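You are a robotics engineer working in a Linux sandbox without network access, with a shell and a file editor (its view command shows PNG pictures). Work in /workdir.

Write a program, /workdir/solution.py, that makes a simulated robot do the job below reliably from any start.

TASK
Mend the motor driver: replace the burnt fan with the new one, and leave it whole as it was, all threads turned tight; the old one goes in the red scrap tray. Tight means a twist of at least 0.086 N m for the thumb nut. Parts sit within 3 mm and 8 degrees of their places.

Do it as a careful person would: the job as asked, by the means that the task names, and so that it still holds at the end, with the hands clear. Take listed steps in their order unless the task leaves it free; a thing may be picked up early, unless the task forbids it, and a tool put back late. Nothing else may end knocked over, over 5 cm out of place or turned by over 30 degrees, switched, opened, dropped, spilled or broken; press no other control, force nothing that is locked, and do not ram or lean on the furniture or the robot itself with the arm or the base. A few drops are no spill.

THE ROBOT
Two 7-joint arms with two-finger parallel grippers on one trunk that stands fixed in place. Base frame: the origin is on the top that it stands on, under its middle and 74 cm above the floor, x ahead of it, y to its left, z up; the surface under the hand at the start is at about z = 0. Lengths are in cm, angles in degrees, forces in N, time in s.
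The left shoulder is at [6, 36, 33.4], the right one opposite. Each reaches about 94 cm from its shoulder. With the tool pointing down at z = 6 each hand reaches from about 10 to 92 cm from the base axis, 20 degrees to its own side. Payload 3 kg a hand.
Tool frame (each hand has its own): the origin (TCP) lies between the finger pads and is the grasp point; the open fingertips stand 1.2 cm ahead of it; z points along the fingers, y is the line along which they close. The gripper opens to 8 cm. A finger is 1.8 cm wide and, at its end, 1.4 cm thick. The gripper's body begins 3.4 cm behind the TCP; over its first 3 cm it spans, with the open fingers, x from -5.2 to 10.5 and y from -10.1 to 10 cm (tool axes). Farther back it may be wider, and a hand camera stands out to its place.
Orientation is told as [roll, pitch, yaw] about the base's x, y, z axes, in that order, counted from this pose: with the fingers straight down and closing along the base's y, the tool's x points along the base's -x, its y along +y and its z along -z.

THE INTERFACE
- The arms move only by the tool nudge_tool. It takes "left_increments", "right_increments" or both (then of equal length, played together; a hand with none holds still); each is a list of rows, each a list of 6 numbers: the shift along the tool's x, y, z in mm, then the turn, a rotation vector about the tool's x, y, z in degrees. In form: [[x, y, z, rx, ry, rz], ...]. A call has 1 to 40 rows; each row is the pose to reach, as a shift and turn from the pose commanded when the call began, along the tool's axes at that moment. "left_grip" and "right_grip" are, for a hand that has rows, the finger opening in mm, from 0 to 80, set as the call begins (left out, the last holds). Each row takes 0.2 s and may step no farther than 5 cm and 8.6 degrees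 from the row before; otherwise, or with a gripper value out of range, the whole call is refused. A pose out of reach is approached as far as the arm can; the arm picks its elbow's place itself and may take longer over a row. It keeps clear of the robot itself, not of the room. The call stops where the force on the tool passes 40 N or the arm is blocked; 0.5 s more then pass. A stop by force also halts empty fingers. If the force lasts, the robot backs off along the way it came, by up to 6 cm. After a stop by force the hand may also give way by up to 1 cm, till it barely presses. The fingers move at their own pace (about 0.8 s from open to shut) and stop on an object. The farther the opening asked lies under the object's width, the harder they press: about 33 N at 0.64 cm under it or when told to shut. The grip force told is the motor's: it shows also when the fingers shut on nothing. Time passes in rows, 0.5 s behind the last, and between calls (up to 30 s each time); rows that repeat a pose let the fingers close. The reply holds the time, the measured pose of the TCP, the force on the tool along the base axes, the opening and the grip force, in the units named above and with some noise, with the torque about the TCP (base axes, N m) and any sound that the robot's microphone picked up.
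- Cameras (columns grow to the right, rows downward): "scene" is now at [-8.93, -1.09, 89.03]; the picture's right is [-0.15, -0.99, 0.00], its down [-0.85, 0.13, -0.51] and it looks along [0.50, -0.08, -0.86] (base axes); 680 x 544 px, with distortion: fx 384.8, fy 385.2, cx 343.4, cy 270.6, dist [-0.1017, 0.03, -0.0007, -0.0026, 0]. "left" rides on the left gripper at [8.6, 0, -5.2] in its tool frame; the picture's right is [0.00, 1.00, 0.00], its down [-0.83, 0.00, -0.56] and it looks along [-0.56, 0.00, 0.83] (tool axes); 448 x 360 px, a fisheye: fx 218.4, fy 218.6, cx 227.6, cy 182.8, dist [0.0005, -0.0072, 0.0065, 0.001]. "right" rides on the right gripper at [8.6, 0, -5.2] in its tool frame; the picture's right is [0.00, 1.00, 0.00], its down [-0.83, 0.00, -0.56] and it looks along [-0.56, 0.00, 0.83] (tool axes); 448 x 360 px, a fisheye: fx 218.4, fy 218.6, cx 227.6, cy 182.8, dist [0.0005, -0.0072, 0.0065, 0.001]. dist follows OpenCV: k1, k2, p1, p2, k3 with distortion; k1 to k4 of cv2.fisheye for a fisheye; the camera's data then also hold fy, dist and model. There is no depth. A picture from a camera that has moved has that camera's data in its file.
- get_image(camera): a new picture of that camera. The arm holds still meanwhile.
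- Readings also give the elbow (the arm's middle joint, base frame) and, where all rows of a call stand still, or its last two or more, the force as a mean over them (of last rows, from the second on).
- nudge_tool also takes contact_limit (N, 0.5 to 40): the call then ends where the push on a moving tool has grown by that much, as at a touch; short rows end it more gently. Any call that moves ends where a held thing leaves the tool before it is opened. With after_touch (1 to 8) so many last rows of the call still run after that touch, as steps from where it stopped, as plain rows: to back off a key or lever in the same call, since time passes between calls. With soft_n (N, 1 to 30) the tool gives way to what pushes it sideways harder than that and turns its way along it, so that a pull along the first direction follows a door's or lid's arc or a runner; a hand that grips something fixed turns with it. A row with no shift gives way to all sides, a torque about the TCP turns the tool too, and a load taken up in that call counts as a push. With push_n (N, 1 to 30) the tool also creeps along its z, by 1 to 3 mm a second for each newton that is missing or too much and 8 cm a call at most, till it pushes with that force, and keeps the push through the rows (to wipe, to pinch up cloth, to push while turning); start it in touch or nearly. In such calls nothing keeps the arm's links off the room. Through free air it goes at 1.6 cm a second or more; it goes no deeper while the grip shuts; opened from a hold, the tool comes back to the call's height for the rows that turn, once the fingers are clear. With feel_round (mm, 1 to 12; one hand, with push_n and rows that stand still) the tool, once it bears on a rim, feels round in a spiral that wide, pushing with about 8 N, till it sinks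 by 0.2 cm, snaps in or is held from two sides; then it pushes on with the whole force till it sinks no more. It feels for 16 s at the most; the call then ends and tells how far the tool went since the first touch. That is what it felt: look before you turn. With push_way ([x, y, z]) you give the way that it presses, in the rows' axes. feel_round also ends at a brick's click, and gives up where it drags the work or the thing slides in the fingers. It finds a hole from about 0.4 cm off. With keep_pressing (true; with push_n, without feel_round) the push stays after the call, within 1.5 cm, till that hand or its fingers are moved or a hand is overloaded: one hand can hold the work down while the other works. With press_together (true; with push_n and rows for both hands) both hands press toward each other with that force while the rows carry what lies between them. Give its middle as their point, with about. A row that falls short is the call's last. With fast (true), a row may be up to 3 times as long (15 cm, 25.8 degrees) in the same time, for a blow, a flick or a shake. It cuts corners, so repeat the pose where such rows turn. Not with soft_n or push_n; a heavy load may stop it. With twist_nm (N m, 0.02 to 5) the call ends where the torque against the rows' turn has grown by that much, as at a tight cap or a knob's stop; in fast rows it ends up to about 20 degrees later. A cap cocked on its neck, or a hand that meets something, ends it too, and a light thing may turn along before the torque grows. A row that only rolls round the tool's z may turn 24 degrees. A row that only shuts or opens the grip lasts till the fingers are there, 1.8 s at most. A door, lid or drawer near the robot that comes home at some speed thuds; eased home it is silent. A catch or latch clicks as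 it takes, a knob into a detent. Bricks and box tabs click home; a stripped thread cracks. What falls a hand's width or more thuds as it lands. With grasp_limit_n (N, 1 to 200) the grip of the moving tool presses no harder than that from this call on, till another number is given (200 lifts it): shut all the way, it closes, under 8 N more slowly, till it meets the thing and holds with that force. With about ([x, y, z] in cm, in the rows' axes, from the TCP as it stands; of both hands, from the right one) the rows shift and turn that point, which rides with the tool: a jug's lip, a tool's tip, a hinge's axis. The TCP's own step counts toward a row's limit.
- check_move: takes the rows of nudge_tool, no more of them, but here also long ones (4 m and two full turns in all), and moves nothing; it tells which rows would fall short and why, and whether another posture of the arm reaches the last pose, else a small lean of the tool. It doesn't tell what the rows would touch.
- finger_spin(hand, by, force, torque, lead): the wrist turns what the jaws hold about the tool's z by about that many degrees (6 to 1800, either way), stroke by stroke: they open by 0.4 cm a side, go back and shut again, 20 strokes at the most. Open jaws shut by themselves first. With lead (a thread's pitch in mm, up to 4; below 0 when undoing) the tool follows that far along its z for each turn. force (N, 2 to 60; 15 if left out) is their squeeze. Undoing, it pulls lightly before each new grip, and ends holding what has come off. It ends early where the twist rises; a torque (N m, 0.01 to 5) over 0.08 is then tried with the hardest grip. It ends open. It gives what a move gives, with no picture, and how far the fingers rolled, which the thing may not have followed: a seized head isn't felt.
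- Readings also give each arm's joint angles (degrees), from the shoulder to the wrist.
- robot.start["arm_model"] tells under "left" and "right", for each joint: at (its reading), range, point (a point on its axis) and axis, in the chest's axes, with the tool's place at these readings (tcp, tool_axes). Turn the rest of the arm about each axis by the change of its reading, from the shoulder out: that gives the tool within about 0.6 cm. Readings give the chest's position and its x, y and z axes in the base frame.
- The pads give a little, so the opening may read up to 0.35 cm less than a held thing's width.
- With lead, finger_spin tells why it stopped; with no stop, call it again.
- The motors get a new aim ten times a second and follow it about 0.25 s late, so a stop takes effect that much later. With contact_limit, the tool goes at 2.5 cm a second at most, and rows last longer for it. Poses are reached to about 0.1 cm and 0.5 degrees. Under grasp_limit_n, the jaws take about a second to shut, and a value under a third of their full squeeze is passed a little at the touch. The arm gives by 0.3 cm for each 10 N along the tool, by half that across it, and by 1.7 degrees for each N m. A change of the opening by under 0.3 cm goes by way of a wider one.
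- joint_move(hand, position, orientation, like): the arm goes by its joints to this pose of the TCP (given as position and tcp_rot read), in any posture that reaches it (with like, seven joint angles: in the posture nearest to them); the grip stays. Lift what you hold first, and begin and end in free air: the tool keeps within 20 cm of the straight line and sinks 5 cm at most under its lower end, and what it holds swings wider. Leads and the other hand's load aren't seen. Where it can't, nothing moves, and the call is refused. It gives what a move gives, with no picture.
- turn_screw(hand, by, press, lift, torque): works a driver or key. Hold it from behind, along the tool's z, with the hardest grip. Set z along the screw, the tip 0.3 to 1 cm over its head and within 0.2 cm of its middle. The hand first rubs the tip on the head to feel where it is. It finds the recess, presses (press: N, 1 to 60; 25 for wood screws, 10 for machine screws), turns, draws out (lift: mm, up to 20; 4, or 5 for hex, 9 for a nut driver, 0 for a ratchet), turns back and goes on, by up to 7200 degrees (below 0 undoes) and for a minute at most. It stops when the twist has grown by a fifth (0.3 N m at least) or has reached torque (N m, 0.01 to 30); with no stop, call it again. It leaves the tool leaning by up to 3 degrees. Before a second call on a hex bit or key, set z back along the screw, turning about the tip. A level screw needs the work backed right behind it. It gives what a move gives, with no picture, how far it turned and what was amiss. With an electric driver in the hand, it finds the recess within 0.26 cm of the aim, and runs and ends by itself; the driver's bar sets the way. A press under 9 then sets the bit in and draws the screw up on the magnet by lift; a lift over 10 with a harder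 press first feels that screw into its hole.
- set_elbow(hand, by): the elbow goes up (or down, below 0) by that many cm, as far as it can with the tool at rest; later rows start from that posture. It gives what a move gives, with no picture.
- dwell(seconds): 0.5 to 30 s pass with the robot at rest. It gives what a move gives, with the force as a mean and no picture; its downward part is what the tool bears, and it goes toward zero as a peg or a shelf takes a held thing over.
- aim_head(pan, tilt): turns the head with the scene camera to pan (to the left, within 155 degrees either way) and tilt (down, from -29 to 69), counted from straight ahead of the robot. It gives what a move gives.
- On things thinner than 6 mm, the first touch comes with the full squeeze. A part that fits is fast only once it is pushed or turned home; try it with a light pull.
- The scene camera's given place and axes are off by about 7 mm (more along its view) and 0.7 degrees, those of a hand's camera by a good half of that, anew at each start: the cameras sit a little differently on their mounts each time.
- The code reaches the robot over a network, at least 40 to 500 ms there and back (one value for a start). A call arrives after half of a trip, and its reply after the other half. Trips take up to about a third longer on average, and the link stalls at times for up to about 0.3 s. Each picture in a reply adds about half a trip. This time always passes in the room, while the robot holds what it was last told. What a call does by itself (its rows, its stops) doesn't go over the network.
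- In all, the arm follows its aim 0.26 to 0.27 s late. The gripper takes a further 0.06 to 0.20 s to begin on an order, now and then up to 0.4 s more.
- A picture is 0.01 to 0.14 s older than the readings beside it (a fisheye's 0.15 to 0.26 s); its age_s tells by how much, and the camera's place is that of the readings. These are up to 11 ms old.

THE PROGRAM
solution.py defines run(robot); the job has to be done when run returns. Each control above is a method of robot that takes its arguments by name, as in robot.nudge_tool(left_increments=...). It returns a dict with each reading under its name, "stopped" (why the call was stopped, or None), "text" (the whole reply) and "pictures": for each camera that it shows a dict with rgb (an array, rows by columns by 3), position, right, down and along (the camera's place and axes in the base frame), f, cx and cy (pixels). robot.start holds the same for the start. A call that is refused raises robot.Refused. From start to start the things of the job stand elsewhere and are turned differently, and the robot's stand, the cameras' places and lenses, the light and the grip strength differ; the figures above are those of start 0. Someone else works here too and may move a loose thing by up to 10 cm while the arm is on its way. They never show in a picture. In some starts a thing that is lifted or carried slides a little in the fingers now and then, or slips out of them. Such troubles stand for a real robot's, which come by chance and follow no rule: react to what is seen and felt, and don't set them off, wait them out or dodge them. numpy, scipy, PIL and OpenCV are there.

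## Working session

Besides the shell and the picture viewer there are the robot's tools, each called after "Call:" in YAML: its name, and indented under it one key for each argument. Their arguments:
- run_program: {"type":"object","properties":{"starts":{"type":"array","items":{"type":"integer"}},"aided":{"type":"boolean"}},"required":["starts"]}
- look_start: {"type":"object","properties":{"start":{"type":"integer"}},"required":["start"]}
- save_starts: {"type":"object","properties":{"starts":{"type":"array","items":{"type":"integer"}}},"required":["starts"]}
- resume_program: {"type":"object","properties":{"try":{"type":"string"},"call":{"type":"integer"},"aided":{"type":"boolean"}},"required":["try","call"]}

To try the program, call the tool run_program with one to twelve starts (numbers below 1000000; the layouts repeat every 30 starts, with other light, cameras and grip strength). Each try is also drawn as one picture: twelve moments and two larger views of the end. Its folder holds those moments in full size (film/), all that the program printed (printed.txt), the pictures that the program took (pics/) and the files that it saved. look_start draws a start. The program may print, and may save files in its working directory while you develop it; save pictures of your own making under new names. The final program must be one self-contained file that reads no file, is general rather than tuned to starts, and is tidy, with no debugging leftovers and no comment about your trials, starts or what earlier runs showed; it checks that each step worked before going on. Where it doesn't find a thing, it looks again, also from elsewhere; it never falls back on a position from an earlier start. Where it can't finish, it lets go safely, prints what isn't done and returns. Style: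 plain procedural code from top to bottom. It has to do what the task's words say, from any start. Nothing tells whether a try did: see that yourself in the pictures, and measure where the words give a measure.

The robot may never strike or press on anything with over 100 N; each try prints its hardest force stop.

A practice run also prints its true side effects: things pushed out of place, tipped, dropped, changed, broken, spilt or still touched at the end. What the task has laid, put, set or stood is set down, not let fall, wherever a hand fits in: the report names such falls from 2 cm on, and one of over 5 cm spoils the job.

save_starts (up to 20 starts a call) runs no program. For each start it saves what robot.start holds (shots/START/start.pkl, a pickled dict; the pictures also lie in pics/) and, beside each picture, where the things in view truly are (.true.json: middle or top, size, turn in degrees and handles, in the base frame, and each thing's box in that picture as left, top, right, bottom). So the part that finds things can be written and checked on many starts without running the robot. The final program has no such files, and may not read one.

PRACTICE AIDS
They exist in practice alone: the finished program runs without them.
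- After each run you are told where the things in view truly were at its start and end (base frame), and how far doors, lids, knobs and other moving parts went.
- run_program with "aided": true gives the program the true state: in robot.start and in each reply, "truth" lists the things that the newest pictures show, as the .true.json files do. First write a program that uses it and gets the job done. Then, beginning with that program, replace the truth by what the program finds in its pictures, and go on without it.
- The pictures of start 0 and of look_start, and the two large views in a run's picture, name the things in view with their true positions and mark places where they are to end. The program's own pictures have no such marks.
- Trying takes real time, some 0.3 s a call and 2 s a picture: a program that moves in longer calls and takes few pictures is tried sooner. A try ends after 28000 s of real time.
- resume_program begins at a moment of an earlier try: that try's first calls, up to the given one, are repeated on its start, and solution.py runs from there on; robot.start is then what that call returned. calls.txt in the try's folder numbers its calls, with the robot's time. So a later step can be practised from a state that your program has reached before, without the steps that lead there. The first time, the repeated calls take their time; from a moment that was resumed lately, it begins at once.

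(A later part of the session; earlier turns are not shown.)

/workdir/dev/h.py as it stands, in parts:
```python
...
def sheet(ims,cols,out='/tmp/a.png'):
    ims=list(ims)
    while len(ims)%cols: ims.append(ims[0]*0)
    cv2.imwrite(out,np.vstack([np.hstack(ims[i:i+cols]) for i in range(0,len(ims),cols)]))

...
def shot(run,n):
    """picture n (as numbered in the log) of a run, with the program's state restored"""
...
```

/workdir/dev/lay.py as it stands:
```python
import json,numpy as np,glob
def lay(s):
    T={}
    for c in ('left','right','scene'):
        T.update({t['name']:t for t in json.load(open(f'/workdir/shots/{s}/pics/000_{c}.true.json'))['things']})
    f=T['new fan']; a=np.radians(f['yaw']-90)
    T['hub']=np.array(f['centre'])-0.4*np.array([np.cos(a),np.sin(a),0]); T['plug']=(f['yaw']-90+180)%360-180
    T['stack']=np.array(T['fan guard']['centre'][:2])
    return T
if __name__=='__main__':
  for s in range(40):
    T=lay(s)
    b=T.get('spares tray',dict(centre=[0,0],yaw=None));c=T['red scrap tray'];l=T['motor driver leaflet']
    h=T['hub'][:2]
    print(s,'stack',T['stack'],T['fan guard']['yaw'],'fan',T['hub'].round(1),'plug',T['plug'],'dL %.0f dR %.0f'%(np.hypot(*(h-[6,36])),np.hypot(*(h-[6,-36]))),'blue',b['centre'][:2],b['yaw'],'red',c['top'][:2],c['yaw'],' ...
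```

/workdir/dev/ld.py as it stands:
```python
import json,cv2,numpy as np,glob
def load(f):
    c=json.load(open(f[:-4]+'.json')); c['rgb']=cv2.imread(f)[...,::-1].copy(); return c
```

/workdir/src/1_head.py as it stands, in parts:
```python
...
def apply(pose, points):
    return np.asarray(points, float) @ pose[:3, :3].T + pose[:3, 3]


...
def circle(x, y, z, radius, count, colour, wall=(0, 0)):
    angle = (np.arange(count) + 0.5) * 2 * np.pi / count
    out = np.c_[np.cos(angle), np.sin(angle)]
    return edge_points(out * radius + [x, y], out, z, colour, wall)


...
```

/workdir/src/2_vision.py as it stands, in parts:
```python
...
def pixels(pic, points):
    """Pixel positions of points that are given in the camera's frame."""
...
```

```bash
cd /workdir && grep -n -v '^ *$' runs/023_start3/printed.txt | sed -n '185,215p' | cut -c1-250; echo ......; grep -n -v '^ *$' runs/023_start3/printed.txt | tail -90 | cut -c1-230
```

```text
185:   638   spotted pic new fan 0.15 -> [39.21,7.39,-0.0,67.37,-0.0,-0.0] 
186:   638   best_grip new fan () -> (left [0.0,0.0,1.7,-90.0,0.0,0.0] 7.80) 
187:   642   travel left [39.21,7.39,4.5,-22.63,-0.0,0.0] -> None at [39.2,7.37,4.52,-22.7,0.0,0.2] j3 -0 gap 7.86 F[0.3, -0.2, 0.4] T0.01 
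188:   643   picture 29 left 
189:   646   settle left [39.24,7.35,4.0,-22.41,0.0,0.0] -> None at [39.21,7.35,4.11,-22.7,-0.1,0.2] j3 -0 gap 7.86 F[-0.1, 0.7, -0.4] T0.03 
190:   649   glide left [39.24,7.35,1.7,-22.41,0.0,0.0] 0.30 4 -> True at [39.28,7.42,1.67,-22.3,-0.1,-0.3] j3 0 gap 7.86 F[-0.1, 0.0, 0.3] T-0.02 
191:   651   set_grip left 0 -> None at [39.27,7.43,1.67,-22.2,-0.1,-0.2] j3 0 gap 5.72 F[-0.7, 0.1, 0.6] T0.0 
192:   651   take_hold left new fan [39.24,7.35,-0.0,67.59,-0.0,0.0] -> None [-0.0,-0.08,-1.67,90.0,-0.2,0.1]
193:   653   glide left [39.27,7.43,4.67,-22.2,-0.1,-0.2] touch=15 -> True at [39.21,7.38,4.75,-22.2,-0.1,-0.2] j3 0 gap 5.72 F[0.4, -0.9, 0.0] T0.0 
194:   653  > put_down 
195:   653   resting_place new fan () -> [40.0,32.0,0.0,89.7,0.0,0.0] 
196:   656   travel left [40.0,32.09,13.0,-0.3,-0.1,-0.2] -> None at [40.03,32.11,13.06,-0.2,0.1,-0.1] j3 -0 gap 5.72 F[0.2, 0.8, -0.4] T0.01 
197:   658   picture 30 left new fan (40.0, 32.1, 12.3) y0.0 t0
198:   658   follow_slide pic -> None [1.4,0.07,-2.42,90.43,-0.55,-4.1]
199:   658   is_bare pic [40.0,32.0,0.0,89.7,0.0,0.0] -> True 
200:   660   travel left [38.78,31.97,4.51,-0.72,4.1,-0.58] -> None at [38.83,31.93,4.5,-1.0,4.1,-0.5] j3 0 gap 5.72 F[-0.8, -0.1, 0.0] T-0.02 
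201:   662   picture 31 left new fan (38.7, 31.9, 3.8) y-1.0 t4
202:   662   follow_slide pic -> None [1.11,0.17,-2.22,90.43,-0.55,-4.1]
203:   665   glide left [39.05,31.86,2.79,-0.72,4.1,-0.58] touch=4 -> True at [38.96,31.87,2.79,-0.4,4.1,-0.5] j3 1 gap 5.72 F[-0.5, 0.1, 0.5] T0.02 
204:   668   glide left [39.05,31.86,1.69,-0.72,4.1,-0.58] 0.08 2.50 -> False at [39.11,31.87,1.87,-0.9,4.1,-0.5] j3 2 gap 5.72 F[0.1, -0.5, 0.1] T-0.01 stopped in row 13 (left hand): the force on the tool changed by as much as was asked; the command
205:   670   set_grip left 6.82 -> None at [39.11,31.87,1.87,-0.9,4.1,-0.5] j3 2 gap 6.83 F[-0.2, -0.2, 0.6] T-0.01 
206:   673   glide left [39.11,31.87,4.87,-0.9,4.1,-0.5] touch=15 -> True at [39.11,31.77,4.83,-0.9,4.1,-0.5] j3 0 gap 6.83 F[-0.1, 0.8, 0.4] T0.0 
207:   675   travel left [39.11,31.77,13.0,-0.9,4.1,-0.5] -> None at [39.12,31.74,13.03,-0.8,4.1,-0.6] j3 -0 gap 6.83 F[0.0, 0.8, -0.5] T0.01 
208:   676   picture 32 left new fan (39.1, 31.9, 1.0) y-1.0 t0
209:   676   spotted pic new fan 0.15 -> [39.13,32.28,-0.0,89.13,-0.0,-0.0] 
210:   676  > pick_up new fan
211:   676   best_grip new fan () -> (left [0.0,0.0,1.7,0.0,0.0,0.0] 6.20) 
212:   682   travel left [39.13,32.28,13.0,89.13,-0.0,-0.0] -> None at [39.1,32.27,12.97,89.0,-0.1,0.1] j3 2 gap 6.83 F[0.6, -0.3, -0.3] T-0.01 
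213:   683   set_grip left 6.20 -> None at [39.1,32.27,12.98,89.0,-0.1,0.1] j3 2 gap 6.20 F[-0.4, -0.4, -0.2] T-0.01 
214:   684   picture 33 left 
215:   684   spotted pic new fan 0.15 -> [39.12,32.27,-0.0,89.15,0.0,0.0] 
......
402:  1017   set_grip right 3.20 -> None at [55.15,-22.49,12.95,75.1,-15.3,-0.1] j3 0 gap 3.20 F[0.9, 0.7, 0.3] T0.04 
403:  1018   picture 70 right 
404:  1018   spotted pic far nut 0.15 -> None 
405:  1018   spotted pic far nut 0.25 -> None 
406:  1018   > search far nut
407:  1018    route [[55, -22, 25, 75], [42, -26, 54, 0]] cpu 0.8 
408:  1025    travel right [42.0,-26.0,54.0,0.0,0.0,0.0] -> None at [42.0,-26.05,54.01,0.1,0.0,0.1] j3 0 gap 3.20 F[-0.8, -0.6, 0.3] T0.02 
409:  1027    picture 71 scene 
410:  1027    spotted pic far nut 0.35 -> None 
411:  1032    picture 72 scene 
412:  1032    spotted pic far nut 0.35 -> None 
413:  1038    picture 73 scene 
414:  1038    spotted pic far nut 0.35 -> None 
415:  1044    picture 74 scene 
416:  1044    spotted pic far nut 0.35 -> [30.56,4.51,3.55,0.0,-0.0,-0.0] 
417:  1044   best_grip far nut () -> (left [0.39,-0.1,1.64,-15.0,30.0,0.0] 3.20) 
418:  1053   travel left [30.95,4.4,13.0,-15.0,30.0,-0.0] -> None at [30.92,4.35,12.95,-15.0,30.0,-0.1] j3 4 gap 3.20 F[0.2, 0.2, 0.6] T-0.02 
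419:  1054   set_grip left 3.20 -> None at [30.95,4.38,12.97,-15.0,30.0,-0.2] j3 4 gap 3.20 F[0.5, 0.6, 0.5] T0.0 
420:  1056   picture 75 left 
421:  1056   spotted pic far nut 0.15 -> None 
422:  1056   spotted pic far nut 0.25 -> None 
423:  1056   > search far nut
424:  1062    travel left [10.0,78.0,48.0,90.0,0.0,0.0] -> None at [9.94,78.01,47.98,90.1,0.0,0.1] j3 -2 gap 3.20 F[0.3, -0.2, 0.5] T-0.01 
425:  1064    picture 76 scene 
426:  1064    spotted pic far nut 0.35 -> [30.62,4.58,3.55,0.0,0.0,-0.0] 
427:  1064   best_grip far nut () -> (left [0.39,-0.1,1.64,-15.0,30.0,0.0] 3.20) 
428:  1071   travel left [31.01,4.48,13.0,-15.0,30.0,-0.0] -> None at [30.99,4.43,12.97,-14.9,29.8,0.2] j3 5 gap 3.20 F[-0.3, -0.3, -0.8] T-0.02 
429:  1073   set_grip left 3.20 -> None at [31.02,4.45,12.98,-14.8,29.7,0.1] j3 5 gap 3.20 F[0.0, 0.0, 0.5] T0.0 
430:  1074   picture 77 left 
431:  1074   spotted pic far nut 0.15 -> None 
432:  1074   spotted pic far nut 0.25 -> None 
433:  1074   > search far nut
434:  1080    travel left [10.0,78.0,48.0,90.0,0.0,0.0] -> None at [9.96,78.03,47.95,90.2,0.1,0.0] j3 -2 gap 3.20 F[-0.4, 0.4, -0.1] T-0.03 
435:  1081    picture 78 scene 
436:  1081    spotted pic far nut 0.35 -> None 
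437:  1086    picture 79 scene 
438:  1086    spotted pic far nut 0.35 -> None 
439:  1093    picture 80 scene 
440:  1093    spotted pic far nut 0.35 -> None 
441:  1098    picture 81 scene 
442:  1098    spotted pic far nut 0.35 -> [30.27,4.5,3.55,-0.0,-0.0,-0.0] 
443:  1098   best_grip far nut () -> (left [0.35,-0.2,1.64,-30.0,30.0,0.0] 3.20) 
444:  1108   travel left [30.61,4.3,13.0,-30.0,30.0,-0.0] -> None at [30.59,4.34,12.97,-29.8,30.0,0.1] j3 0 gap 3.20 F[0.1, -0.5, 0.1] T0.01 
445:  1109   set_grip left 3.20 -> None at [30.63,4.35,12.99,-29.8,30.0,0.0] j3 0 gap 3.20 F[0.4, 0.3, 0.8] T-0.01 
446:  1111   picture 82 left 
447:  1111   spotted pic far nut 0.15 -> None 
448:  1111   spotted pic far nut 0.25 -> None 
449:  1111   > search far nut
450:  1117    travel left [10.0,78.0,48.0,90.0,0.0,0.0] -> None at [9.98,77.97,47.98,89.8,-0.2,-0.2] j3 -2 gap 3.20 F[0.1, -0.6, -0.8] T-0.02 
451:  1119    picture 83 scene 
452:  1119    spotted pic far nut 0.35 -> [30.63,4.48,3.55,0.0,-0.0,-0.0] 
453:  1119   best_grip far nut () -> (left [0.39,-0.1,1.64,-15.0,30.0,0.0] 3.20) 
454:  1127   travel left [31.02,4.38,13.0,-15.0,30.0,-0.0] -> None at [30.98,4.34,12.95,-15.1,30.1,-0.1] j3 3 gap 3.20 F[-0.5, 0.1, 0.8] T0.04 
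455:  1129   set_grip left 3.20 -> None at [31.01,4.37,12.96,-15.1,30.1,-0.1] j3 3 gap 3.20 F[-0.3, -1.1, -0.7] T0.03 
456:  1130   picture 84 left 
457:  1130   spotted pic far nut 0.15 -> None 
458:  1130   spotted pic far nut 0.25 -> None 
459:  1130   > search far nut
460:  1136    travel left [10.0,78.0,48.0,90.0,0.0,0.0] -> None at [9.96,78.01,48.02,89.9,0.0,0.0] j3 -2 gap 3.20 F[0.9, -0.7, -0.1] T-0.01 
461:  1138    picture 85 scene 
462:  1138    spotted pic far nut 0.35 -> [30.65,4.47,3.55,0.0,0.0,-0.0] 
463:  1138   best_grip far nut () -> (left [0.39,-0.1,1.64,-15.0,30.0,0.0] 3.20) 
464:  1146   travel left [31.04,4.37,13.0,-15.0,30.0,-0.0] -> None at [31.05,4.37,13.05,-15.0,30.2,-0.2] j3 2 gap 3.20 F[0.1, 0.9, 0.0] T-0.02 
465:  1147   set_grip left 3.20 -> None at [31.07,4.37,13.02,-14.9,30.2,-0.3] j3 2 gap 3.20 F[0.3, -0.1, -0.4] T0.01 
466:  1148   picture 86 left 
467:  1148   spotted pic far nut 0.15 -> None 
468:  1148   spotted pic far nut 0.25 -> None 
469:  1148   > search far nut
470:  1154    travel left [10.0,78.0,48.0,90.0,0.0,0.0] -> None at [9.93,77.99,47.99,90.0,0.1,0.1] j3 -2 gap 3.20 F[0.0, -0.3, 0.4] T0.0 
471:  1156    picture 87 scene 
472:  1156    spotted pic far nut 0.35 -> [30.47,4.48,3.55,0.0,0.0,-0.0] 
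473:  1156   best_grip far nut () -> (left [0.39,-0.1,1.64,-15.0,30.0,0.0] 3.20) 
474:  1163   travel left [30.85,4.37,13.0,-15.0,30.0,-0.0] -> None at [30.8,4.38,12.94,-15.1,30.2,0.1] j3 5 gap 3.20 F[1.1, 0.6, 0.2] T0.0 
475:  1165   set_grip left 3.20 -> None at [30.84,4.41,12.96,-15.0,30.2,0.1] j3 5 gap 3.20 F[0.3, -0.4, 0.1] T-0.01 
476:  1166   picture 88 left 
477:  1166   spotted pic far nut 0.15 -> None 
478:  1166   spotted pic far nut 0.25 -> None 
479:  1166   > search far nut
480:  1172    travel left [10.0,78.0,48.0,90.0,0.0,0.0] -> None at [9.96,78.02,48.0,90.1,-0.2,-0.0] j3 -2 gap 3.20 F[1.1, 0.7, -0.4] T0.0 
481:  1174    picture 89 scene 
482:  1174    spotted pic far nut 0.35 -> [30.18,4.53,3.55,-0.0,-0.0,-0.0] 
483:  1174   ! best_grip far nut () no hand reaches the far nut
484:  1174   ! pick_up far nut no hand reaches the far nut
485:Trying again: no hand reaches the far nut.
486:  1174  > pick_up far nut
487:  1174   ! best_grip far nut () no hand reaches the far nut
488:  1174   ! pick_up far nut no hand reaches the far nut
489:Trying again: no hand reaches the far nut.
490:Not done: put_on far nut
491:cameras {'left': '[-8.41,0.3,4.99,90.25,-0.16,145.69]', 'right': '[-7.99,0.19,4.99,89.97,0.01,145.57]', 'scene': '[-0.19,-0.55,0.24,0.0,0.0,0.0]'}
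```

```bash
cd /workdir && grep -n -v '^ *$' runs/023_start3/printed.txt | sed -n '325,402p' | cut -c1-260; grep -h "slip\|left the tool\|heard" -r runs/0*/printed.txt | cut -c1-260 | head -30
```

```text
325:   860   ! slip_over_studs far nut the far nut has slipped out of the fingers
326:Trying again: the far nut has slipped out of the fingers.
327:   860  > pick_up far nut
328:   860   > search far nut
329:   862    swing ended the left arm was stopped on its way at [31.72,9.36,13.0,-0.3,0.1,-0.1] j3 1 gap 0.00 F[0.4, -0.4, -0.4] T-0.01 stopped (left hand): the held thing left the tool; the commanded pose is now the measured one goal [10.0,78.0,48.0,90.0,0.0
330:   862    ! travel left [10.0,78.0,48.0,90.0,0.0,0.0] the left arm was stopped on its way
331:   862    ! search far nut the left arm was stopped on its way
332:   862   ! pick_up far nut the left arm was stopped on its way
333:Trying again: the left arm was stopped on its way.
334:   862  > pick_up far nut
335:   862   > search far nut
336:   866    travel left [10.0,78.0,48.0,90.0,0.0,0.0] -> None at [9.94,77.96,48.0,90.1,0.1,0.1] j3 -2 gap 0.00 F[-1.2, -0.2, 0.4] T-0.02 
337:   868    picture 50 scene thumb nut (44.2, 72.7, 1.0) y86.0 t90
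338:   868    spotted pic far nut 0.35 -> None 
339:   873    picture 51 scene 
340:   873    spotted pic far nut 0.35 -> None 
341:   878    picture 52 scene 
342:   878    spotted pic far nut 0.35 -> [30.56,4.65,3.55,0.0,0.0,-0.0] 
343:   878   best_grip far nut () -> (left [0.39,-0.1,1.64,-15.0,30.0,0.0] 3.20) 
344:   886   travel left [30.95,4.54,13.0,-15.0,30.0,-0.0] -> None at [30.98,4.51,12.98,-14.9,30.0,0.3] j3 2 gap 0.00 F[-0.6, 0.0, -0.2] T-0.04 
345:   888   set_grip left 3.20 -> None at [31.0,4.52,12.99,-14.9,30.0,0.3] j3 2 gap 3.20 F[0.7, 0.2, -0.6] T-0.02 
346:   890   picture 53 left 
347:   890   spotted pic far nut 0.15 -> None 
348:   890   spotted pic far nut 0.25 -> None 
349:   890   > search far nut
350:   895    travel left [10.0,78.0,48.0,90.0,0.0,0.0] -> None at [10.02,77.98,48.01,90.0,-0.1,-0.1] j3 -2 gap 3.20 F[-0.2, -0.2, -0.1] T0.03 
351:   897    picture 54 scene 
352:   897    spotted pic far nut 0.35 -> [30.73,4.54,3.55,-0.0,0.0,-0.0] 
353:   897   best_grip far nut () -> (left [0.4,0.0,1.64,0.0,30.0,0.0] 3.20) 
354:   905   travel left [31.13,4.54,13.0,-0.0,30.0,-0.0] -> None at [31.09,4.52,12.95,0.0,30.0,-0.2] j3 2 gap 3.20 F[1.4, 0.2, -0.3] T-0.01 
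355:   906   set_grip left 3.20 -> None at [31.12,4.54,12.99,-0.0,30.0,-0.3] j3 2 gap 3.20 F[-0.5, -0.7, 0.1] T0.02 
356:   908   picture 55 left 
357:   908   spotted pic far nut 0.15 -> None 
358:   908   spotted pic far nut 0.25 -> None 
359:   908   > search far nut
360:   914    travel left [10.0,78.0,48.0,90.0,0.0,0.0] -> None at [9.96,77.99,48.02,90.0,0.1,0.1] j3 -2 gap 3.20 F[-0.1, -0.3, -0.1] T-0.03 
361:   915    picture 56 scene 
362:   915    spotted pic far nut 0.35 -> [30.75,4.5,3.55,0.0,0.0,-0.0] 
363:   915   best_grip far nut () -> (left [0.4,0.0,1.64,0.0,30.0,0.0] 3.20) 
364:   923   travel left [31.15,4.5,13.0,0.0,30.0,-0.0] -> None at [31.13,4.48,12.99,0.2,29.9,0.0] j3 3 gap 3.20 F[-0.6, 0.6, -0.5] T-0.01 
365:   924   set_grip left 3.20 -> None at [31.15,4.51,12.99,0.3,29.9,0.0] j3 3 gap 3.20 F[0.2, 0.2, -0.5] T-0.01 
366:   926   picture 57 left 
367:   926   spotted pic far nut 0.15 -> None 
368:   926   spotted pic far nut 0.25 -> None 
369:   926   > search far nut
370:   932    travel left [10.0,78.0,48.0,90.0,0.0,0.0] -> None at [9.95,78.03,47.94,90.1,0.2,-0.1] j3 -2 gap 3.20 F[-0.8, 0.6, 0.8] T0.01 
371:   933    picture 58 scene 
372:   933    spotted pic far nut 0.35 -> None 
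373:   939    picture 59 scene 
374:   939    spotted pic far nut 0.35 -> None 
375:   945    picture 60 scene 
376:   945    spotted pic far nut 0.35 -> None 
377:   950    picture 61 scene 
378:   950    spotted pic far nut 0.35 -> None 
379:   956    travel left [42.0,24.0,30.0,0.0,0.0,0.0] -> None at [41.97,24.02,29.99,0.1,0.1,-0.2] j3 1 gap 3.20 F[0.7, 0.5, 0.1] T0.05 
380:   958    picture 62 left 
381:   958    spotted pic far nut 0.35 -> [55.25,-22.3,0.0,0.0,-0.0,0.0] 
382:   958   best_grip far nut () -> (right [-0.05,-0.2,1.72,75.0,-15.0,0.0] 3.20) 
383:   958   > calibrate right
384:   964    travel left [10.0,78.0,48.0,90.0,0.0,0.0] -> None at [10.0,78.01,47.99,90.1,0.0,-0.2] j3 -2 gap 3.20 F[-0.1, 0.1, 0.3] T-0.03 
385:   966    travel right [31.66,6.35,19.0,-0.28,-0.0,0.0] -> None at [31.63,6.36,18.92,-0.3,-0.1,-0.2] j3 7 gap 8.00 F[-0.6, -1.0, -0.4] T0.0 
386:   968    picture 63 right 
387:   971    travel right [26.29,6.21,13.0,-0.6,-0.0,0.0] -> None at [26.24,6.21,12.97,-0.3,-0.1,0.0] j3 3 gap 8.00 F[0.4, 0.1, 0.3] T0.0 
388:   972    picture 64 right 
389:   977    travel right [26.31,8.21,13.0,89.4,-0.0,-0.0] -> None at [26.26,8.2,12.99,89.4,0.1,0.0] j3 2 gap 8.00 F[0.1, -0.3, 0.8] T0.03 
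390:   978    picture 65 right 
391:   983    travel right [26.29,6.21,13.0,179.4,0.0,-0.0] -> None at [26.3,6.21,12.99,179.2,0.1,-0.1] j3 3 gap 8.00 F[-0.1, 0.7, -0.7] T-0.02 
392:   984    picture 66 right 
393:   987    travel right [21.69,6.26,14.0,179.4,0.0,-0.0] -> None at [21.69,6.28,13.98,179.1,0.2,-0.2] j3 6 gap 8.00 F[-0.7, 0.1, -0.2] T0.02 
394:   988    picture 67 right 
395:   995    travel right [30.89,6.17,14.0,-0.6,-0.0,0.0] -> None at [30.89,6.21,13.97,-0.6,0.1,-0.1] j3 -2 gap 8.00 F[-0.4, -0.1, 1.0] T0.02 
396:   996    picture 68 right 
397:   999    travel right [31.65,9.37,13.0,-0.38,-0.0,0.0] -> None at [31.69,9.35,13.01,-0.5,0.1,-0.2] j3 -1 gap 8.00 F[1.5, -1.3, 0.2] T-0.02 
398:  1000    picture 69 right 
399:  1000   calibrate right -> [27.03,6.4,0.0,-0.38,-0.0,0.0] 
400:  1000   route [[34, -16, 16, 0], [55, -22, 25, 75], [55, -22, 13, 75]] cpu 6.2 
401:  1015   travel right [55.2,-22.5,13.0,75.0,-15.0,-0.0] -> None at [55.16,-22.49,12.93,75.0,-15.3,-0.1] j3 0 gap 8.00 F[0.0, -0.2, 0.0] T0.01 
402:  1017   set_grip right 3.20 -> None at [55.15,-22.49,12.95,75.1,-15.3,-0.1] j3 0 gap 3.20 F[0.9, 0.7, 0.3] T0.04 
   590   swing said heard: thud / stopped (left hand): the held thing left the tool; the commanded pose is now the measured one
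   590   travel left [46.01,31.7,13.0,-90.28,14.6,-0.1] -> None at [46.0,31.71,13.02,-90.2,14.4,-0.3] gap 0.00 F[-0.3, -0.4, -0.3] T-0.02 heard: thud / stopped (left hand): the held thing left the tool; the commanded pose is now the measured one
   591   ! follow_slide pic the new fan has slipped out of the fingers
   591   ! put_down  the new fan has slipped out of the fingers
Trying again: the new fan has slipped out of the fingers.
   621  > slip_over_studs new fan
   672  > slip_over_studs filter
   711  > slip_over_studs guard
   749  > slip_over_studs far nut
   926  > slip_over_studs near nut
   697  > slip_over_studs new fan
   748  > slip_over_studs filter
   794  > slip_over_studs guard
   840  > slip_over_studs far nut
  1040  > slip_over_studs near nut
   679  > slip_over_studs new fan
   734  > slip_over_studs filter
   778  > slip_over_studs guard
   826  > slip_over_studs far nut
  1022  > slip_over_studs near nut
   654  > slip_over_studs new fan
   712  > slip_over_studs filter
   762  > slip_over_studs guard
   812  > slip_over_studs far nut
  1030  > slip_over_studs near nut
   627  > slip_over_studs new fan
   669  > slip_over_studs filter
   707  > slip_over_studs guard
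   749  > slip_over_studs far nut
   939  > slip_over_studs near nut
```

View /workdir/runs/023_start3/film.png

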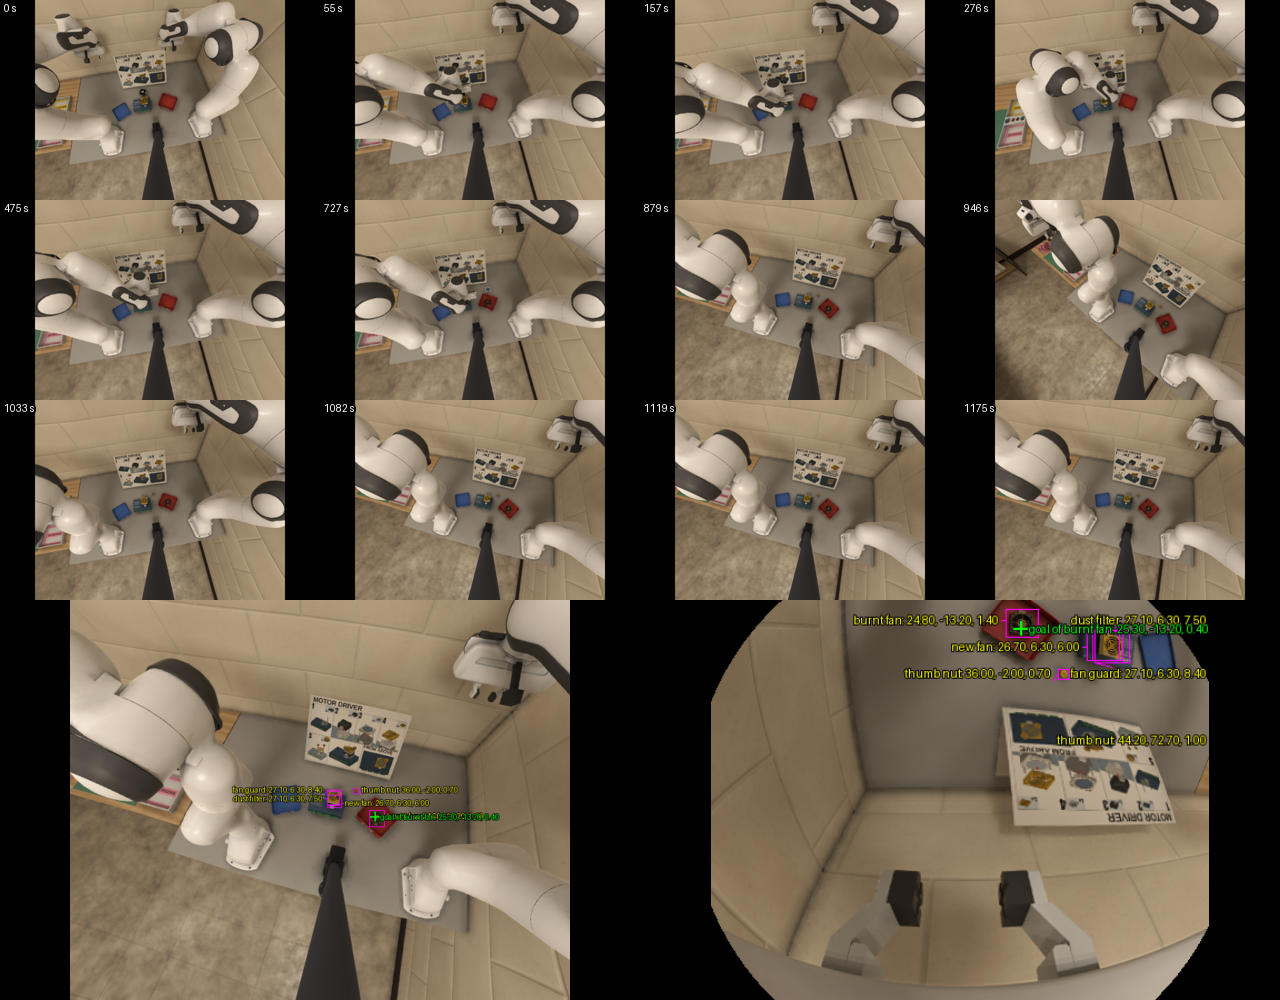

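```bash
cd /workdir && cat > /tmp/t.py <<'E'
exec(open('/workdir/dev/h.py').read())
ims=[]
for n in (50,52):
    pic=shot('023_start3',n)
    im=pic['rgb'][...,::-1].copy()
    u=pixels(pic,apply(inv(pic['place']),np.array([[44.2,72.7,1.0]])))[0]
    cv2.circle(im,tuple(u.astype(int).tolist()),10,(0,0,255),1)
    for x in range(0,70,10):
        for y in range(-60,90,10):
            u=pixels(pic,apply(inv(pic['place']),np.array([[x,y,0.0]])))[0]
            cv2.circle(im,tuple(u.astype(int).tolist()),1,(0,255,0),-1)
    ims.append(im)
sheet(ims,2)
E
python3 /tmp/t.py; grep -n -v '^ *$' runs/023_start3/printed.txt | sed -n '305,325p' | cut -c1-260; grep -n -B8 -A3 "thud\|slipped out" runs/023_start4/printed.txt | cut -c1-230 | head -90
```

```text
305:   838  picture 47 left fan guard (27.1, 6.3, 8.4) y-90.0 t0
306:   838  aligned_by_lid pic [27.08,6.36,0.0,-0.32,-0.0,0.0] -> [27.06,6.37,0.0,-0.28,-0.0,0.0] 
307:   838  is_seated pic guard -> True 
308:   838  > pick_up far nut
309:   838   best_grip far nut () -> (left [0.0,0.0,1.45,0.0,0.0,0.0] 3.20) 
310:   842   travel left [35.96,15.98,13.0,1.09,0.0,-0.0] -> None at [35.97,15.98,13.01,1.0,0.0,-0.3] j3 -3 gap 6.00 F[0.9, 0.5, 0.0] T0.01 
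311:   843   set_grip left 3.20 -> None at [35.96,15.96,12.99,1.1,0.0,-0.1] j3 -3 gap 3.21 F[-0.2, -1.3, -0.1] T-0.04 
312:   845   picture 48 left 
313:   845   spotted pic far nut 0.15 -> [35.93,15.98,-0.0,0.04,-0.0,0.0] 
314:   845   best_grip far nut () -> (left [0.0,0.0,1.45,0.0,0.0,0.0] 3.20) 
315:   849   travel left [35.93,15.98,3.65,0.04,-0.0,0.0] -> None at [35.94,15.98,3.65,0.2,0.1,-0.1] j3 -1 gap 3.21 F[-0.7, 0.2, 0.6] T0.0 
316:   850   picture 49 left 
317:   852   settle left [35.96,15.98,3.15,0.04,-0.0,0.0] -> None at [35.96,15.95,3.16,0.2,0.1,-0.1] j3 -0 gap 3.21 F[-0.4, -0.2, 0.1] T0.01 
318:   854   glide left [35.96,15.98,1.45,0.04,-0.0,0.0] 0.30 4 -> True at [35.97,16.08,1.47,-0.3,0.1,-0.1] j3 0 gap 3.21 F[0.2, 0.3, -0.9] T0.02 
319:   856   set_grip left 0 -> None at [35.97,16.07,1.48,-0.3,0.1,-0.1] j3 0 gap 1.95 F[0.1, 0.4, -0.1] T0.02 
320:   856   take_hold left far nut [35.96,15.98,-0.0,0.04,-0.0,0.0] -> None [-0.0,0.0,-1.48,-0.0,-0.1,0.1]
321:   859   glide left [35.97,16.07,4.48,-0.3,0.1,-0.1] touch=15 -> True at [36.02,16.03,4.39,-0.3,0.1,-0.1] j3 -1 gap 1.95 F[0.1, 0.0, -0.4] T0.0 
322:   859  > slip_over_studs far nut
323:   860   swing ended the far nut has slipped out of the fingers at [31.72,9.36,13.02,-0.2,0.0,-0.1] j3 1 gap 0.00 F[-0.4, 0.4, -1.2] T-0.01  goal [31.67,9.35,13.0,-0.28,-0.0,0.0]
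324:   860   ! travel left [31.67,9.35,13.0,-0.28,-0.0,0.0] the far nut has slipped out of the fingers
325:   860   ! slip_over_studs far nut the far nut has slipped out of the fingers
109-   477  glide left [22.06,1.38,12.5,0.1,0.1,-0.0] 0.30 12 -> True at [22.06,1.36,12.42,0.1,0.1,-0.0] j3 12 gap 4.91 F[-0.2, 0.1, -0.1] T0.0 
110-   477  > put_down 
111-   477   resting_place guard () -> [14.0,-10.0,0.0,-0.0,0.0,0.0] 
112-   477   route [[34, 0, 16, 0], [14, -10, 13, 0]] cpu 1.1 
113-   482   travel left [14.01,-10.0,13.0,-0.0,0.1,0.0] -> None at [14.01,-10.04,12.97,0.1,0.1,-0.0] j3 3 gap 4.91 F[0.2, 0.3, -0.5] T0.03 
114-   483   picture 17 left dust filter (22.1, 1.4, 7.5) y-90.0 t0; fan guard (14.1, -10.0, 12.0) y-90.0 t0; burnt fan (21.7, 1.4, 6.0) y-90.0 t0
115-   483   follow_slide pic -> None [-0.03,0.0,-1.38,-0.0,-0.1,0.0]
116-   483   is_bare pic [14.0,-10.0,0.0,-0.0,0.0,0.0] -> True 
117:   485   swing ended the guard has slipped out of the fingers at [14.03,-9.97,3.4,0.1,0.1,-0.1] j3 0 gap 3.91 F[0.3, 1.1, -0.3] T0.02  goal [14.03,-10.0,3.38,-0.0,0.1,-0.0]
118:   485   ! travel left [14.03,-10.0,3.38,-0.0,0.1,-0.0] the guard has slipped out of the fingers
119:   485   ! put_down  the guard has slipped out of the fingers
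120:Trying again: the guard has slipped out of the fingers.
121-   485  glide left [14.03,-9.97,13.0,0.1,0.1,-0.1] touch=15 -> False at [14.02,-9.96,3.35,0.1,0.1,-0.1] j3 0 gap 0.00 F[-0.4, -0.1, -1.2] T-0.01 stopped in row 1 (left hand): the held thing left the tool; the commanded pose is
122-   485  > search guard
123-   487   route [[34, 0, 34, 0], [10, 78, 48, 90]] cpu 1.3 
--
133-   513  travel left [22.05,1.31,13.0,0.09,-0.0,-0.0] -> None at [22.11,1.31,13.05,-0.1,0.1,0.1] j3 8 gap 6.22 F[-0.5, -0.8, 0.5] T0.04 
134-   514  settle left [22.05,1.31,9.6,0.09,-0.0,-0.0] -> None at [22.04,1.31,9.59,-0.2,0.2,0.1] j3 8 gap 6.22 F[-0.3, -0.7, 0.2] T0.0 
135-   516  glide left [22.05,1.31,8.4,0.09,-0.0,-0.0] 0.30 4 -> True at [22.05,1.36,8.41,0.4,-0.3,-0.0] j3 2 gap 6.22 F[-0.2, 0.6, -0.2] T0.0 
136-   518  set_grip left 0 -> None at [22.05,1.35,8.4,0.4,-0.3,-0.0] j3 2 gap 4.91 F[-0.4, -0.3, -0.4] T-0.04 
137-   518  take_hold left filter [22.05,1.31,7.0,0.09,-0.0,-0.0] -> None [-0.01,0.0,-1.4,-0.0,0.3,-0.0]
138-   522  glide left [22.05,1.35,12.5,0.4,-0.3,-0.0] 0.30 12 -> True at [22.09,1.3,12.53,0.4,-0.3,-0.0] j3 3 gap 4.91 F[0.3, 0.4, 0.4] T0.0 
139-   522  > put_down 
140-   522   resting_place filter () -> [40.0,34.0,0.0,0.09,0.0,0.0] 
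141:   525   swing ended the filter has slipped out of the fingers at [39.99,32.78,12.98,0.1,-0.2,-0.5] j3 0 gap 0.02 F[-0.7, -0.7, -0.2] T0.02 heard: thud / stopped (left hand): the held thing left the tool; the commanded pose is
142:   525   ! travel left [40.0,34.0,13.0,0.09,-0.3,0.0] the filter has slipped out of the fingers
143-cameras {'left': '[-8.8,-0.11,5.54,90.02,-0.09,145.65]', 'right': '[-8.62,0.0,5.15,89.97,-0.02,145.72]', 'scene': '[-0.01,0.93,-0.52,0.0,0.0,0.0]'}
144-                                                                                                    
145-                                                                                                    
```

View /tmp/a.png

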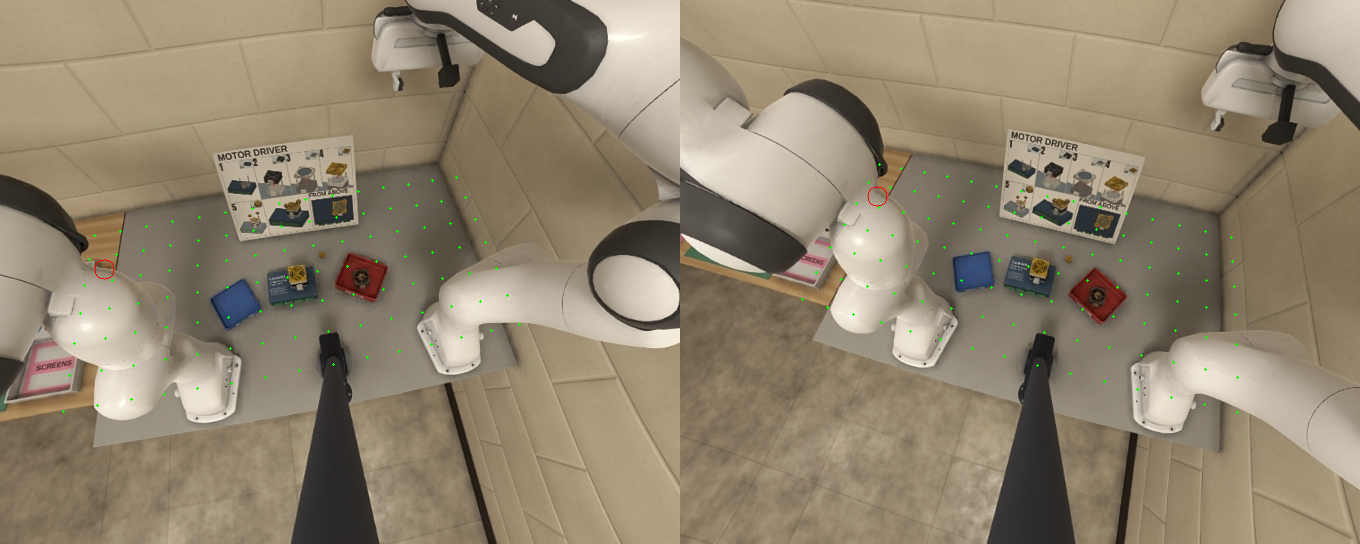

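```bash
cd /workdir && grep -n -v '^ *$' runs/023_start8/printed.txt | sed -n '172,262p' | cut -c1-200
```

```text
172:   538   picture 26 left burnt fan (23.5, -13.5, 4.6) y-77.0 t0
173:   538   follow_slide pic -> None [0.01,-0.0,-1.65,-0.0,-0.0,0.1]
174:   540   glide left [23.85,-13.35,2.55,13.3,0.0,-0.1] touch=4 -> True at [23.8,-13.28,2.55,13.2,0.1,0.2] j3 0 gap 4.93 F[0.0, 0.5, -0.4] T0.05 
175:   542   glide left [23.85,-13.35,1.45,13.3,0.0,-0.1] 0.08 2.50 -> False at [23.9,-13.36,2.1,13.3,0.0,0.1] j3 0 gap 4.93 F[0.9, 0.3, 0.1] T0.0 stopped in row 9 (left hand): the force on the tool c
176:   544   set_grip left 6.03 -> None at [23.89,-13.36,2.1,13.3,0.0,0.1] j3 0 gap 6.06 F[0.6, -0.3, -0.3] T-0.02 
177:   545   glide left [23.89,-13.36,5.1,13.3,0.0,0.1] touch=15 -> True at [23.88,-13.29,5.15,13.3,0.0,0.1] j3 0 gap 6.06 F[0.4, 0.2, -0.6] T-0.03 
178:   546   travel left [23.88,-13.29,13.0,13.3,0.0,0.1] -> None at [23.89,-13.28,12.97,13.3,0.0,0.0] j3 1 gap 6.06 F[0.0, 0.0, 0.0] T-0.03 
179:   548   picture 27 left burnt fan (23.5, -13.4, 1.4) y-77.0 t0
180:   548   spotted pic burnt fan 0.15 -> [23.92,-13.33,0.4,13.61,0.0,0.0] 
181:   548  > pick_up new fan
182:   548   best_grip new fan () -> (right [0.18,-0.0,1.68,180.0,-15.0,0.0] 6.20) 
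183:   548   > calibrate right
184:   548    route [[34, 16, 16, 13], [10, 78, 48, 90]] cpu 1.6 
185:   556    travel left [10.0,78.0,48.0,90.0,0.0,0.0] -> None at [9.96,78.0,47.94,89.9,0.0,-0.3] j3 -2 gap 6.06 F[-0.2, 0.5, -0.8] T0.0 
186:   558    travel right [31.71,6.32,19.0,-0.11,0.0,0.0] -> None at [31.7,6.3,18.95,-0.2,0.0,-0.2] j3 5 gap 8.02 F[-0.2, 0.6, 0.1] T0.03 
187:   559    picture 28 right 
188:   561    travel right [27.16,6.27,13.0,0.13,0.0,-0.0] -> None at [27.14,6.33,13.02,-0.1,-0.1,-0.1] j3 0 gap 8.02 F[-0.1, 0.8, 0.4] T0.02 
189:   562    picture 29 right 
190:   566    travel right [27.15,8.27,13.0,90.13,0.0,0.0] -> None at [27.17,8.31,12.97,90.0,0.3,0.1] j3 2 gap 8.02 F[-0.3, -0.4, -0.1] T0.01 
191:   567    picture 30 right 
192:   570    travel right [27.16,6.27,13.0,-179.87,-0.0,0.0] -> None at [27.18,6.24,13.0,-179.9,-0.1,-0.2] j3 4 gap 8.02 F[0.1, -0.4, 0.6] T0.02 
193:   571    picture 31 right 
194:   573    travel right [22.56,6.26,14.0,-179.87,-0.0,0.0] -> None at [22.56,6.22,14.06,180.0,0.0,-0.2] j3 7 gap 8.02 F[0.0, -0.8, 0.6] T0.03 
195:   574    picture 32 right 
196:   579    travel right [31.76,6.28,14.0,0.13,0.0,-0.0] -> None at [31.79,6.27,14.0,0.1,0.1,0.1] j3 -2 gap 8.02 F[1.0, 0.6, 0.4] T-0.01 
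197:   580    picture 33 right 
198:   582    travel right [31.71,9.33,13.0,0.04,0.0,-0.0] -> None at [31.76,9.35,13.01,0.1,0.1,-0.0] j3 -1 gap 8.02 F[-0.3, 0.6, 0.4] T-0.04 
199:   583    picture 34 right 
200:   583   calibrate right -> [27.11,6.33,-0.0,0.04,0.0,-0.0] 
201:   586   travel right [11.8,22.88,13.0,102.86,-15.0,-0.0] -> None at [11.79,22.9,12.95,102.7,-14.9,-0.0] j3 1 gap 8.02 F[0.4, -0.8, -0.4] T-0.03 
202:   588   set_grip right 6.20 -> None at [11.79,22.9,12.95,102.7,-14.9,-0.0] j3 1 gap 6.20 F[0.7, 0.5, 0.8] T0.03 
203:   589   picture 35 right 
204:   589   spotted pic new fan 0.15 -> [12.23,22.91,0.0,-76.94,0.0,-0.0] 
205:   589   best_grip new fan () -> (right [0.18,-0.0,1.68,180.0,-15.0,0.0] 6.20) 
206:   591   travel right [12.27,22.74,4.48,103.06,-15.0,0.0] -> None at [12.31,22.74,4.5,103.1,-14.9,0.0] j3 1 gap 6.20 F[0.5, -0.3, 0.2] T-0.01 
207:   592   picture 36 right new fan (3.4, 22.6, 1.0) y-161.0 t0
208:   592   ! pick_up new fan the new fan has been moved
209:Trying again: the new fan has been moved.
210:   597  glide right [12.28,22.71,13.0,103.1,-14.8,-0.1] touch=15 -> True at [12.32,22.76,12.98,103.1,-14.8,-0.1] j3 -5 gap 6.20 F[-0.8, 0.1, 0.0] T0.01 
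211:   597  > pick_up new fan
212:   597   best_grip new fan () -> (right [0.18,-0.0,1.68,180.0,-15.0,0.0] 6.20) 
213:   599   travel right [12.27,22.74,13.0,103.06,-15.0,0.0] -> None at [12.29,22.76,12.97,103.1,-14.8,-0.1] j3 2 gap 6.20 F[-1.0, -0.4, -0.9] T-0.04 
214:   600   set_grip right 6.20 -> None at [12.28,22.75,12.98,103.1,-14.8,-0.1] j3 2 gap 6.20 F[-0.6, 0.6, 0.5] T0.04 
215:   601   picture 37 right 
216:   601   spotted pic new fan 0.15 -> None 
217:   601   spotted pic new fan 0.25 -> [3.54,22.18,0.0,-70.61,0.0,-0.0] 
218:   601   ! best_grip new fan () no hand reaches the new fan
219:   601   ! pick_up new fan no hand reaches the new fan
220:Trying again: no hand reaches the new fan.
221:   601  > pick_up new fan
222:   601   ! best_grip new fan () no hand reaches the new fan
223:   601   ! pick_up new fan no hand reaches the new fan
224:Trying again: no hand reaches the new fan.
225:   601  > pick_up new fan
226:   601   ! best_grip new fan () no hand reaches the new fan
227:   601   ! pick_up new fan no hand reaches the new fan
228:Trying again: no hand reaches the new fan.
229:Not done: put_on new fan
230:cameras {'left': '[-8.7,0.34,5.13,90.31,-0.14,145.82]', 'right': '[-8.79,-0.03,5.18,89.87,-0.16,145.58]', 'scene': '[-0.1,0.8,-0.31,-0.0,0.0,-0.0]'}
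```

```bash
cd /workdir && grep -n -v '^ *$' runs/023_start14/printed.txt | sed -n '178,198p' | cut -c1-330; grep -n -v '^ *$' runs/023_start11/printed.txt | tail -32 | cut -c1-200;  grep -n "new fan (" runs/023_start6/printed.txt | cut -c1-100 | head
```

```text
178:   565   travel left [27.57,-18.68,13.0,-11.3,0.0,0.1] -> None at [27.54,-18.69,13.01,-11.3,-0.1,0.1] j3 1 gap 6.03 F[0.2, -0.3, 0.1] T-0.02 
179:   566   picture 27 left burnt fan (27.2, -18.6, 1.4) y-102.0 t0
180:   566   spotted pic burnt fan 0.15 -> [27.62,-18.71,0.4,-11.43,0.0,0.0] 
181:   566  > pick_up new fan
182:   566   best_grip new fan () -> (left [0.0,0.41,2.55,90.0,15.0,-0.0] 7.80) 
183:   569   travel left [20.16,9.98,13.0,-2.93,15.0,0.0] -> None at [20.19,10.04,13.0,-2.8,15.0,-0.0] j3 1 gap 6.03 F[0.3, -0.3, 0.9] T-0.02 
184:   570   set_grip left 7.80 -> None at [20.2,10.01,13.02,-2.8,15.0,-0.0] j3 1 gap 7.83 F[-0.3, 0.6, -0.8] T-0.01 
185:   572   picture 28 left 
186:   572   spotted pic new fan 0.15 -> [19.95,10.05,-0.0,-92.95,0.0,0.0] 
187:   572   best_grip new fan () -> (left [0.0,0.41,2.55,90.0,15.0,-0.0] 7.80) 
188:   574   travel left [20.37,10.03,5.35,-2.95,15.0,0.0] -> None at [20.41,10.02,5.35,-2.9,15.2,0.2] j3 2 gap 7.83 F[1.3, -0.2, -0.6] T0.0 
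189:   575   picture 29 left 
190:   582   settle left [20.38,9.98,4.85,-2.82,15.0,0.0] -> None at [20.37,10.04,4.95,-2.9,15.1,0.1] j3 2 gap 7.83 F[-0.6, 1.1, -0.6] T-0.01 
191:   585   glide left [20.38,9.98,2.55,-2.82,15.0,0.0] 0.30 4 -> True at [20.35,9.88,2.59,-3.0,14.8,0.0] j3 5 gap 7.83 F[-1.2, 0.7, -0.9] T0.04 
192:   586   set_grip left 0 -> None at [20.35,9.86,2.74,-2.9,14.9,0.0] j3 5 gap 4.89 F[0.4, 0.1, 0.7] T-0.02 stops so far: 1, the hardest at 40 N / stopped in row 2 (left hand): the force on the tool passed its limit at 40 N (the readings are from after the stop); the commanded pose is now the measured one
193:   586   take_hold left new fan [19.96,10.01,-0.0,-92.82,0.0,0.0] -> None [0.32,0.13,-2.75,-90.0,0.0,14.9]
194:   588   glide left [20.35,9.86,5.74,-2.9,14.9,0.0] touch=15 -> True at [20.42,9.92,5.71,-2.9,14.9,-0.1] j3 2 gap 4.89 F[-0.2, 0.9, 0.9] T-0.02 stops so far: 1, the hardest at 40 N
195:   588  > put_down 
196:   588   resting_place new fan () -> [38.0,22.0,0.0,-90.01,0.0,0.0] 
197:   588   route [[20, 10, 15, -3], [38, 22, 13, 0]] cpu 1.4 
198:   592   swing said stops so far: 1, the hardest at 40 N
201:   605   travel right [8.95,20.5,13.0,138.93,-15.0,-0.0] -> None at [9.0,20.5,13.02,138.9,-14.9,-0.2] j3 -1 gap 7.98 F[-0.4, 0.0, 0.2] T0.01 
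202:   606   set_grip right 6.20 -> None at [8.94,20.45,13.01,138.8,-14.9,-0.2] j3 -1 gap 6.20 F[0.1, 0.3, -0.3] T-0.03 
203:   608   picture 35 right 
204:   608   spotted pic new fan 0.15 -> [8.95,20.66,0.0,138.52,-0.0,-0.0] 
205:   608   best_grip new fan () -> (right [-0.18,0.0,1.68,0.0,-15.0,0.0] 6.20) 
206:   608   route [[24, 16, 16, 139], [9, 21, 4, 139]] cpu 1.0 
207:   613   travel right [9.08,20.54,4.48,138.52,-15.0,-0.0] -> None at [9.1,20.59,4.46,138.6,-15.0,0.0] j3 2 gap 6.20 F[0.5, 0.5, 0.5] T0.0 
208:   614   picture 36 right 
209:   616   settle right [8.98,20.63,3.98,138.67,-15.0,0.0] -> None at [8.97,20.66,3.96,138.6,-15.0,0.1] j3 2 gap 6.20 F[-0.1, 0.3, 0.0] T0.01 
210:   618   glide right [8.98,20.63,1.68,138.67,-15.0,0.0] 0.30 4 -> True at [9.06,20.63,1.7,138.6,-15.0,0.0] j3 4 gap 6.20 F[0.0, 0.2, 0.2] T-0.01 
211:   620   set_grip right 0 -> None at [9.06,20.63,1.72,138.6,-15.0,0.0] j3 4 gap 4.92 F[-0.8, -0.4, 0.5] T0.01 
212:   620   take_hold right new fan [8.85,20.75,0.0,138.67,-0.0,0.0] -> None [-0.21,0.0,-1.72,0.0,15.0,0.0]
213:   622   glide right [9.06,20.63,4.72,138.6,-15.0,0.0] touch=15 -> True at [9.03,20.61,4.69,138.5,-15.0,0.0] j3 2 gap 4.92 F[1.1, -0.1, -0.4] T-0.03 
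214:   622  > put_down 
215:   622   ! resting_place new fan () there is no room for the new fan
216:   622   ! put_down  there is no room for the new fan
217:Trying again: there is no room for the new fan.
218:   632  glide right [9.03,20.61,13.0,138.5,-15.0,0.0] touch=15 -> True at [8.97,20.59,12.97,138.6,-15.0,0.0] j3 -3 gap 4.92 F[-0.1, 0.8, 0.7] T-0.01 
219:   632  > put_down 
220:   632   ! resting_place new fan () there is no room for the new fan
221:   632   ! put_down  there is no room for the new fan
222:Trying again: there is no room for the new fan.
223:   632  > put_down 
224:   632   ! resting_place new fan () there is no room for the new fan
225:   632   ! put_down  there is no room for the new fan
226:Trying again: there is no room for the new fan.
227:   632  > put_down 
228:   632   ! resting_place new fan () there is no room for the new fan
229:   632   ! put_down  there is no room for the new fan
230:Trying again: there is no room for the new fan.
231:Not done: put_on new fan
232:cameras {'left': '[-8.09,-0.07,4.42,90.0,-0.45,145.33]', 'right': '[-8.15,0.09,4.82,89.8,0.42,145.61]', 'scene': '[-0.68,0.37,-0.2,-0.0,0.0,0.0]'}
7:    17    picture 1 left new fan (14.3, 18.5, 1.0) y6.0 t0; dust filter (27.1, -3.7, 7.4) y-90.0 t
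181:   599   best_grip new fan () -> (right [0.0,0.0,1.7,0.0,0.0,0.0] 6.20) 
204:   647   best_grip new fan () -> (right [0.0,0.0,1.7,0.0,0.0,0.0] 6.20) 
213:   659   resting_place new fan () -> [38.0,-28.0,0.0,89.89,0.0,0.0] 
216:   670   picture 37 right new fan (38.0, -28.5, 11.8) y0.0 t4
220:   674   picture 38 right new fan (38.0, -28.4, 2.9) y0.0 t0
227:   686   picture 39 right new fan (38.0, -28.4, 1.0) y0.0 t0
230:   686   best_grip new fan () -> (left [0.0,0.0,1.7,180.0,0.0,0.0] 6.20) 
238:   706   best_grip new fan () -> (left [0.0,0.0,1.7,180.0,0.0,0.0] 6.20) 
240:   710   picture 41 left new fan (31.2, -34.8, 1.0) y-9.0 t0
```

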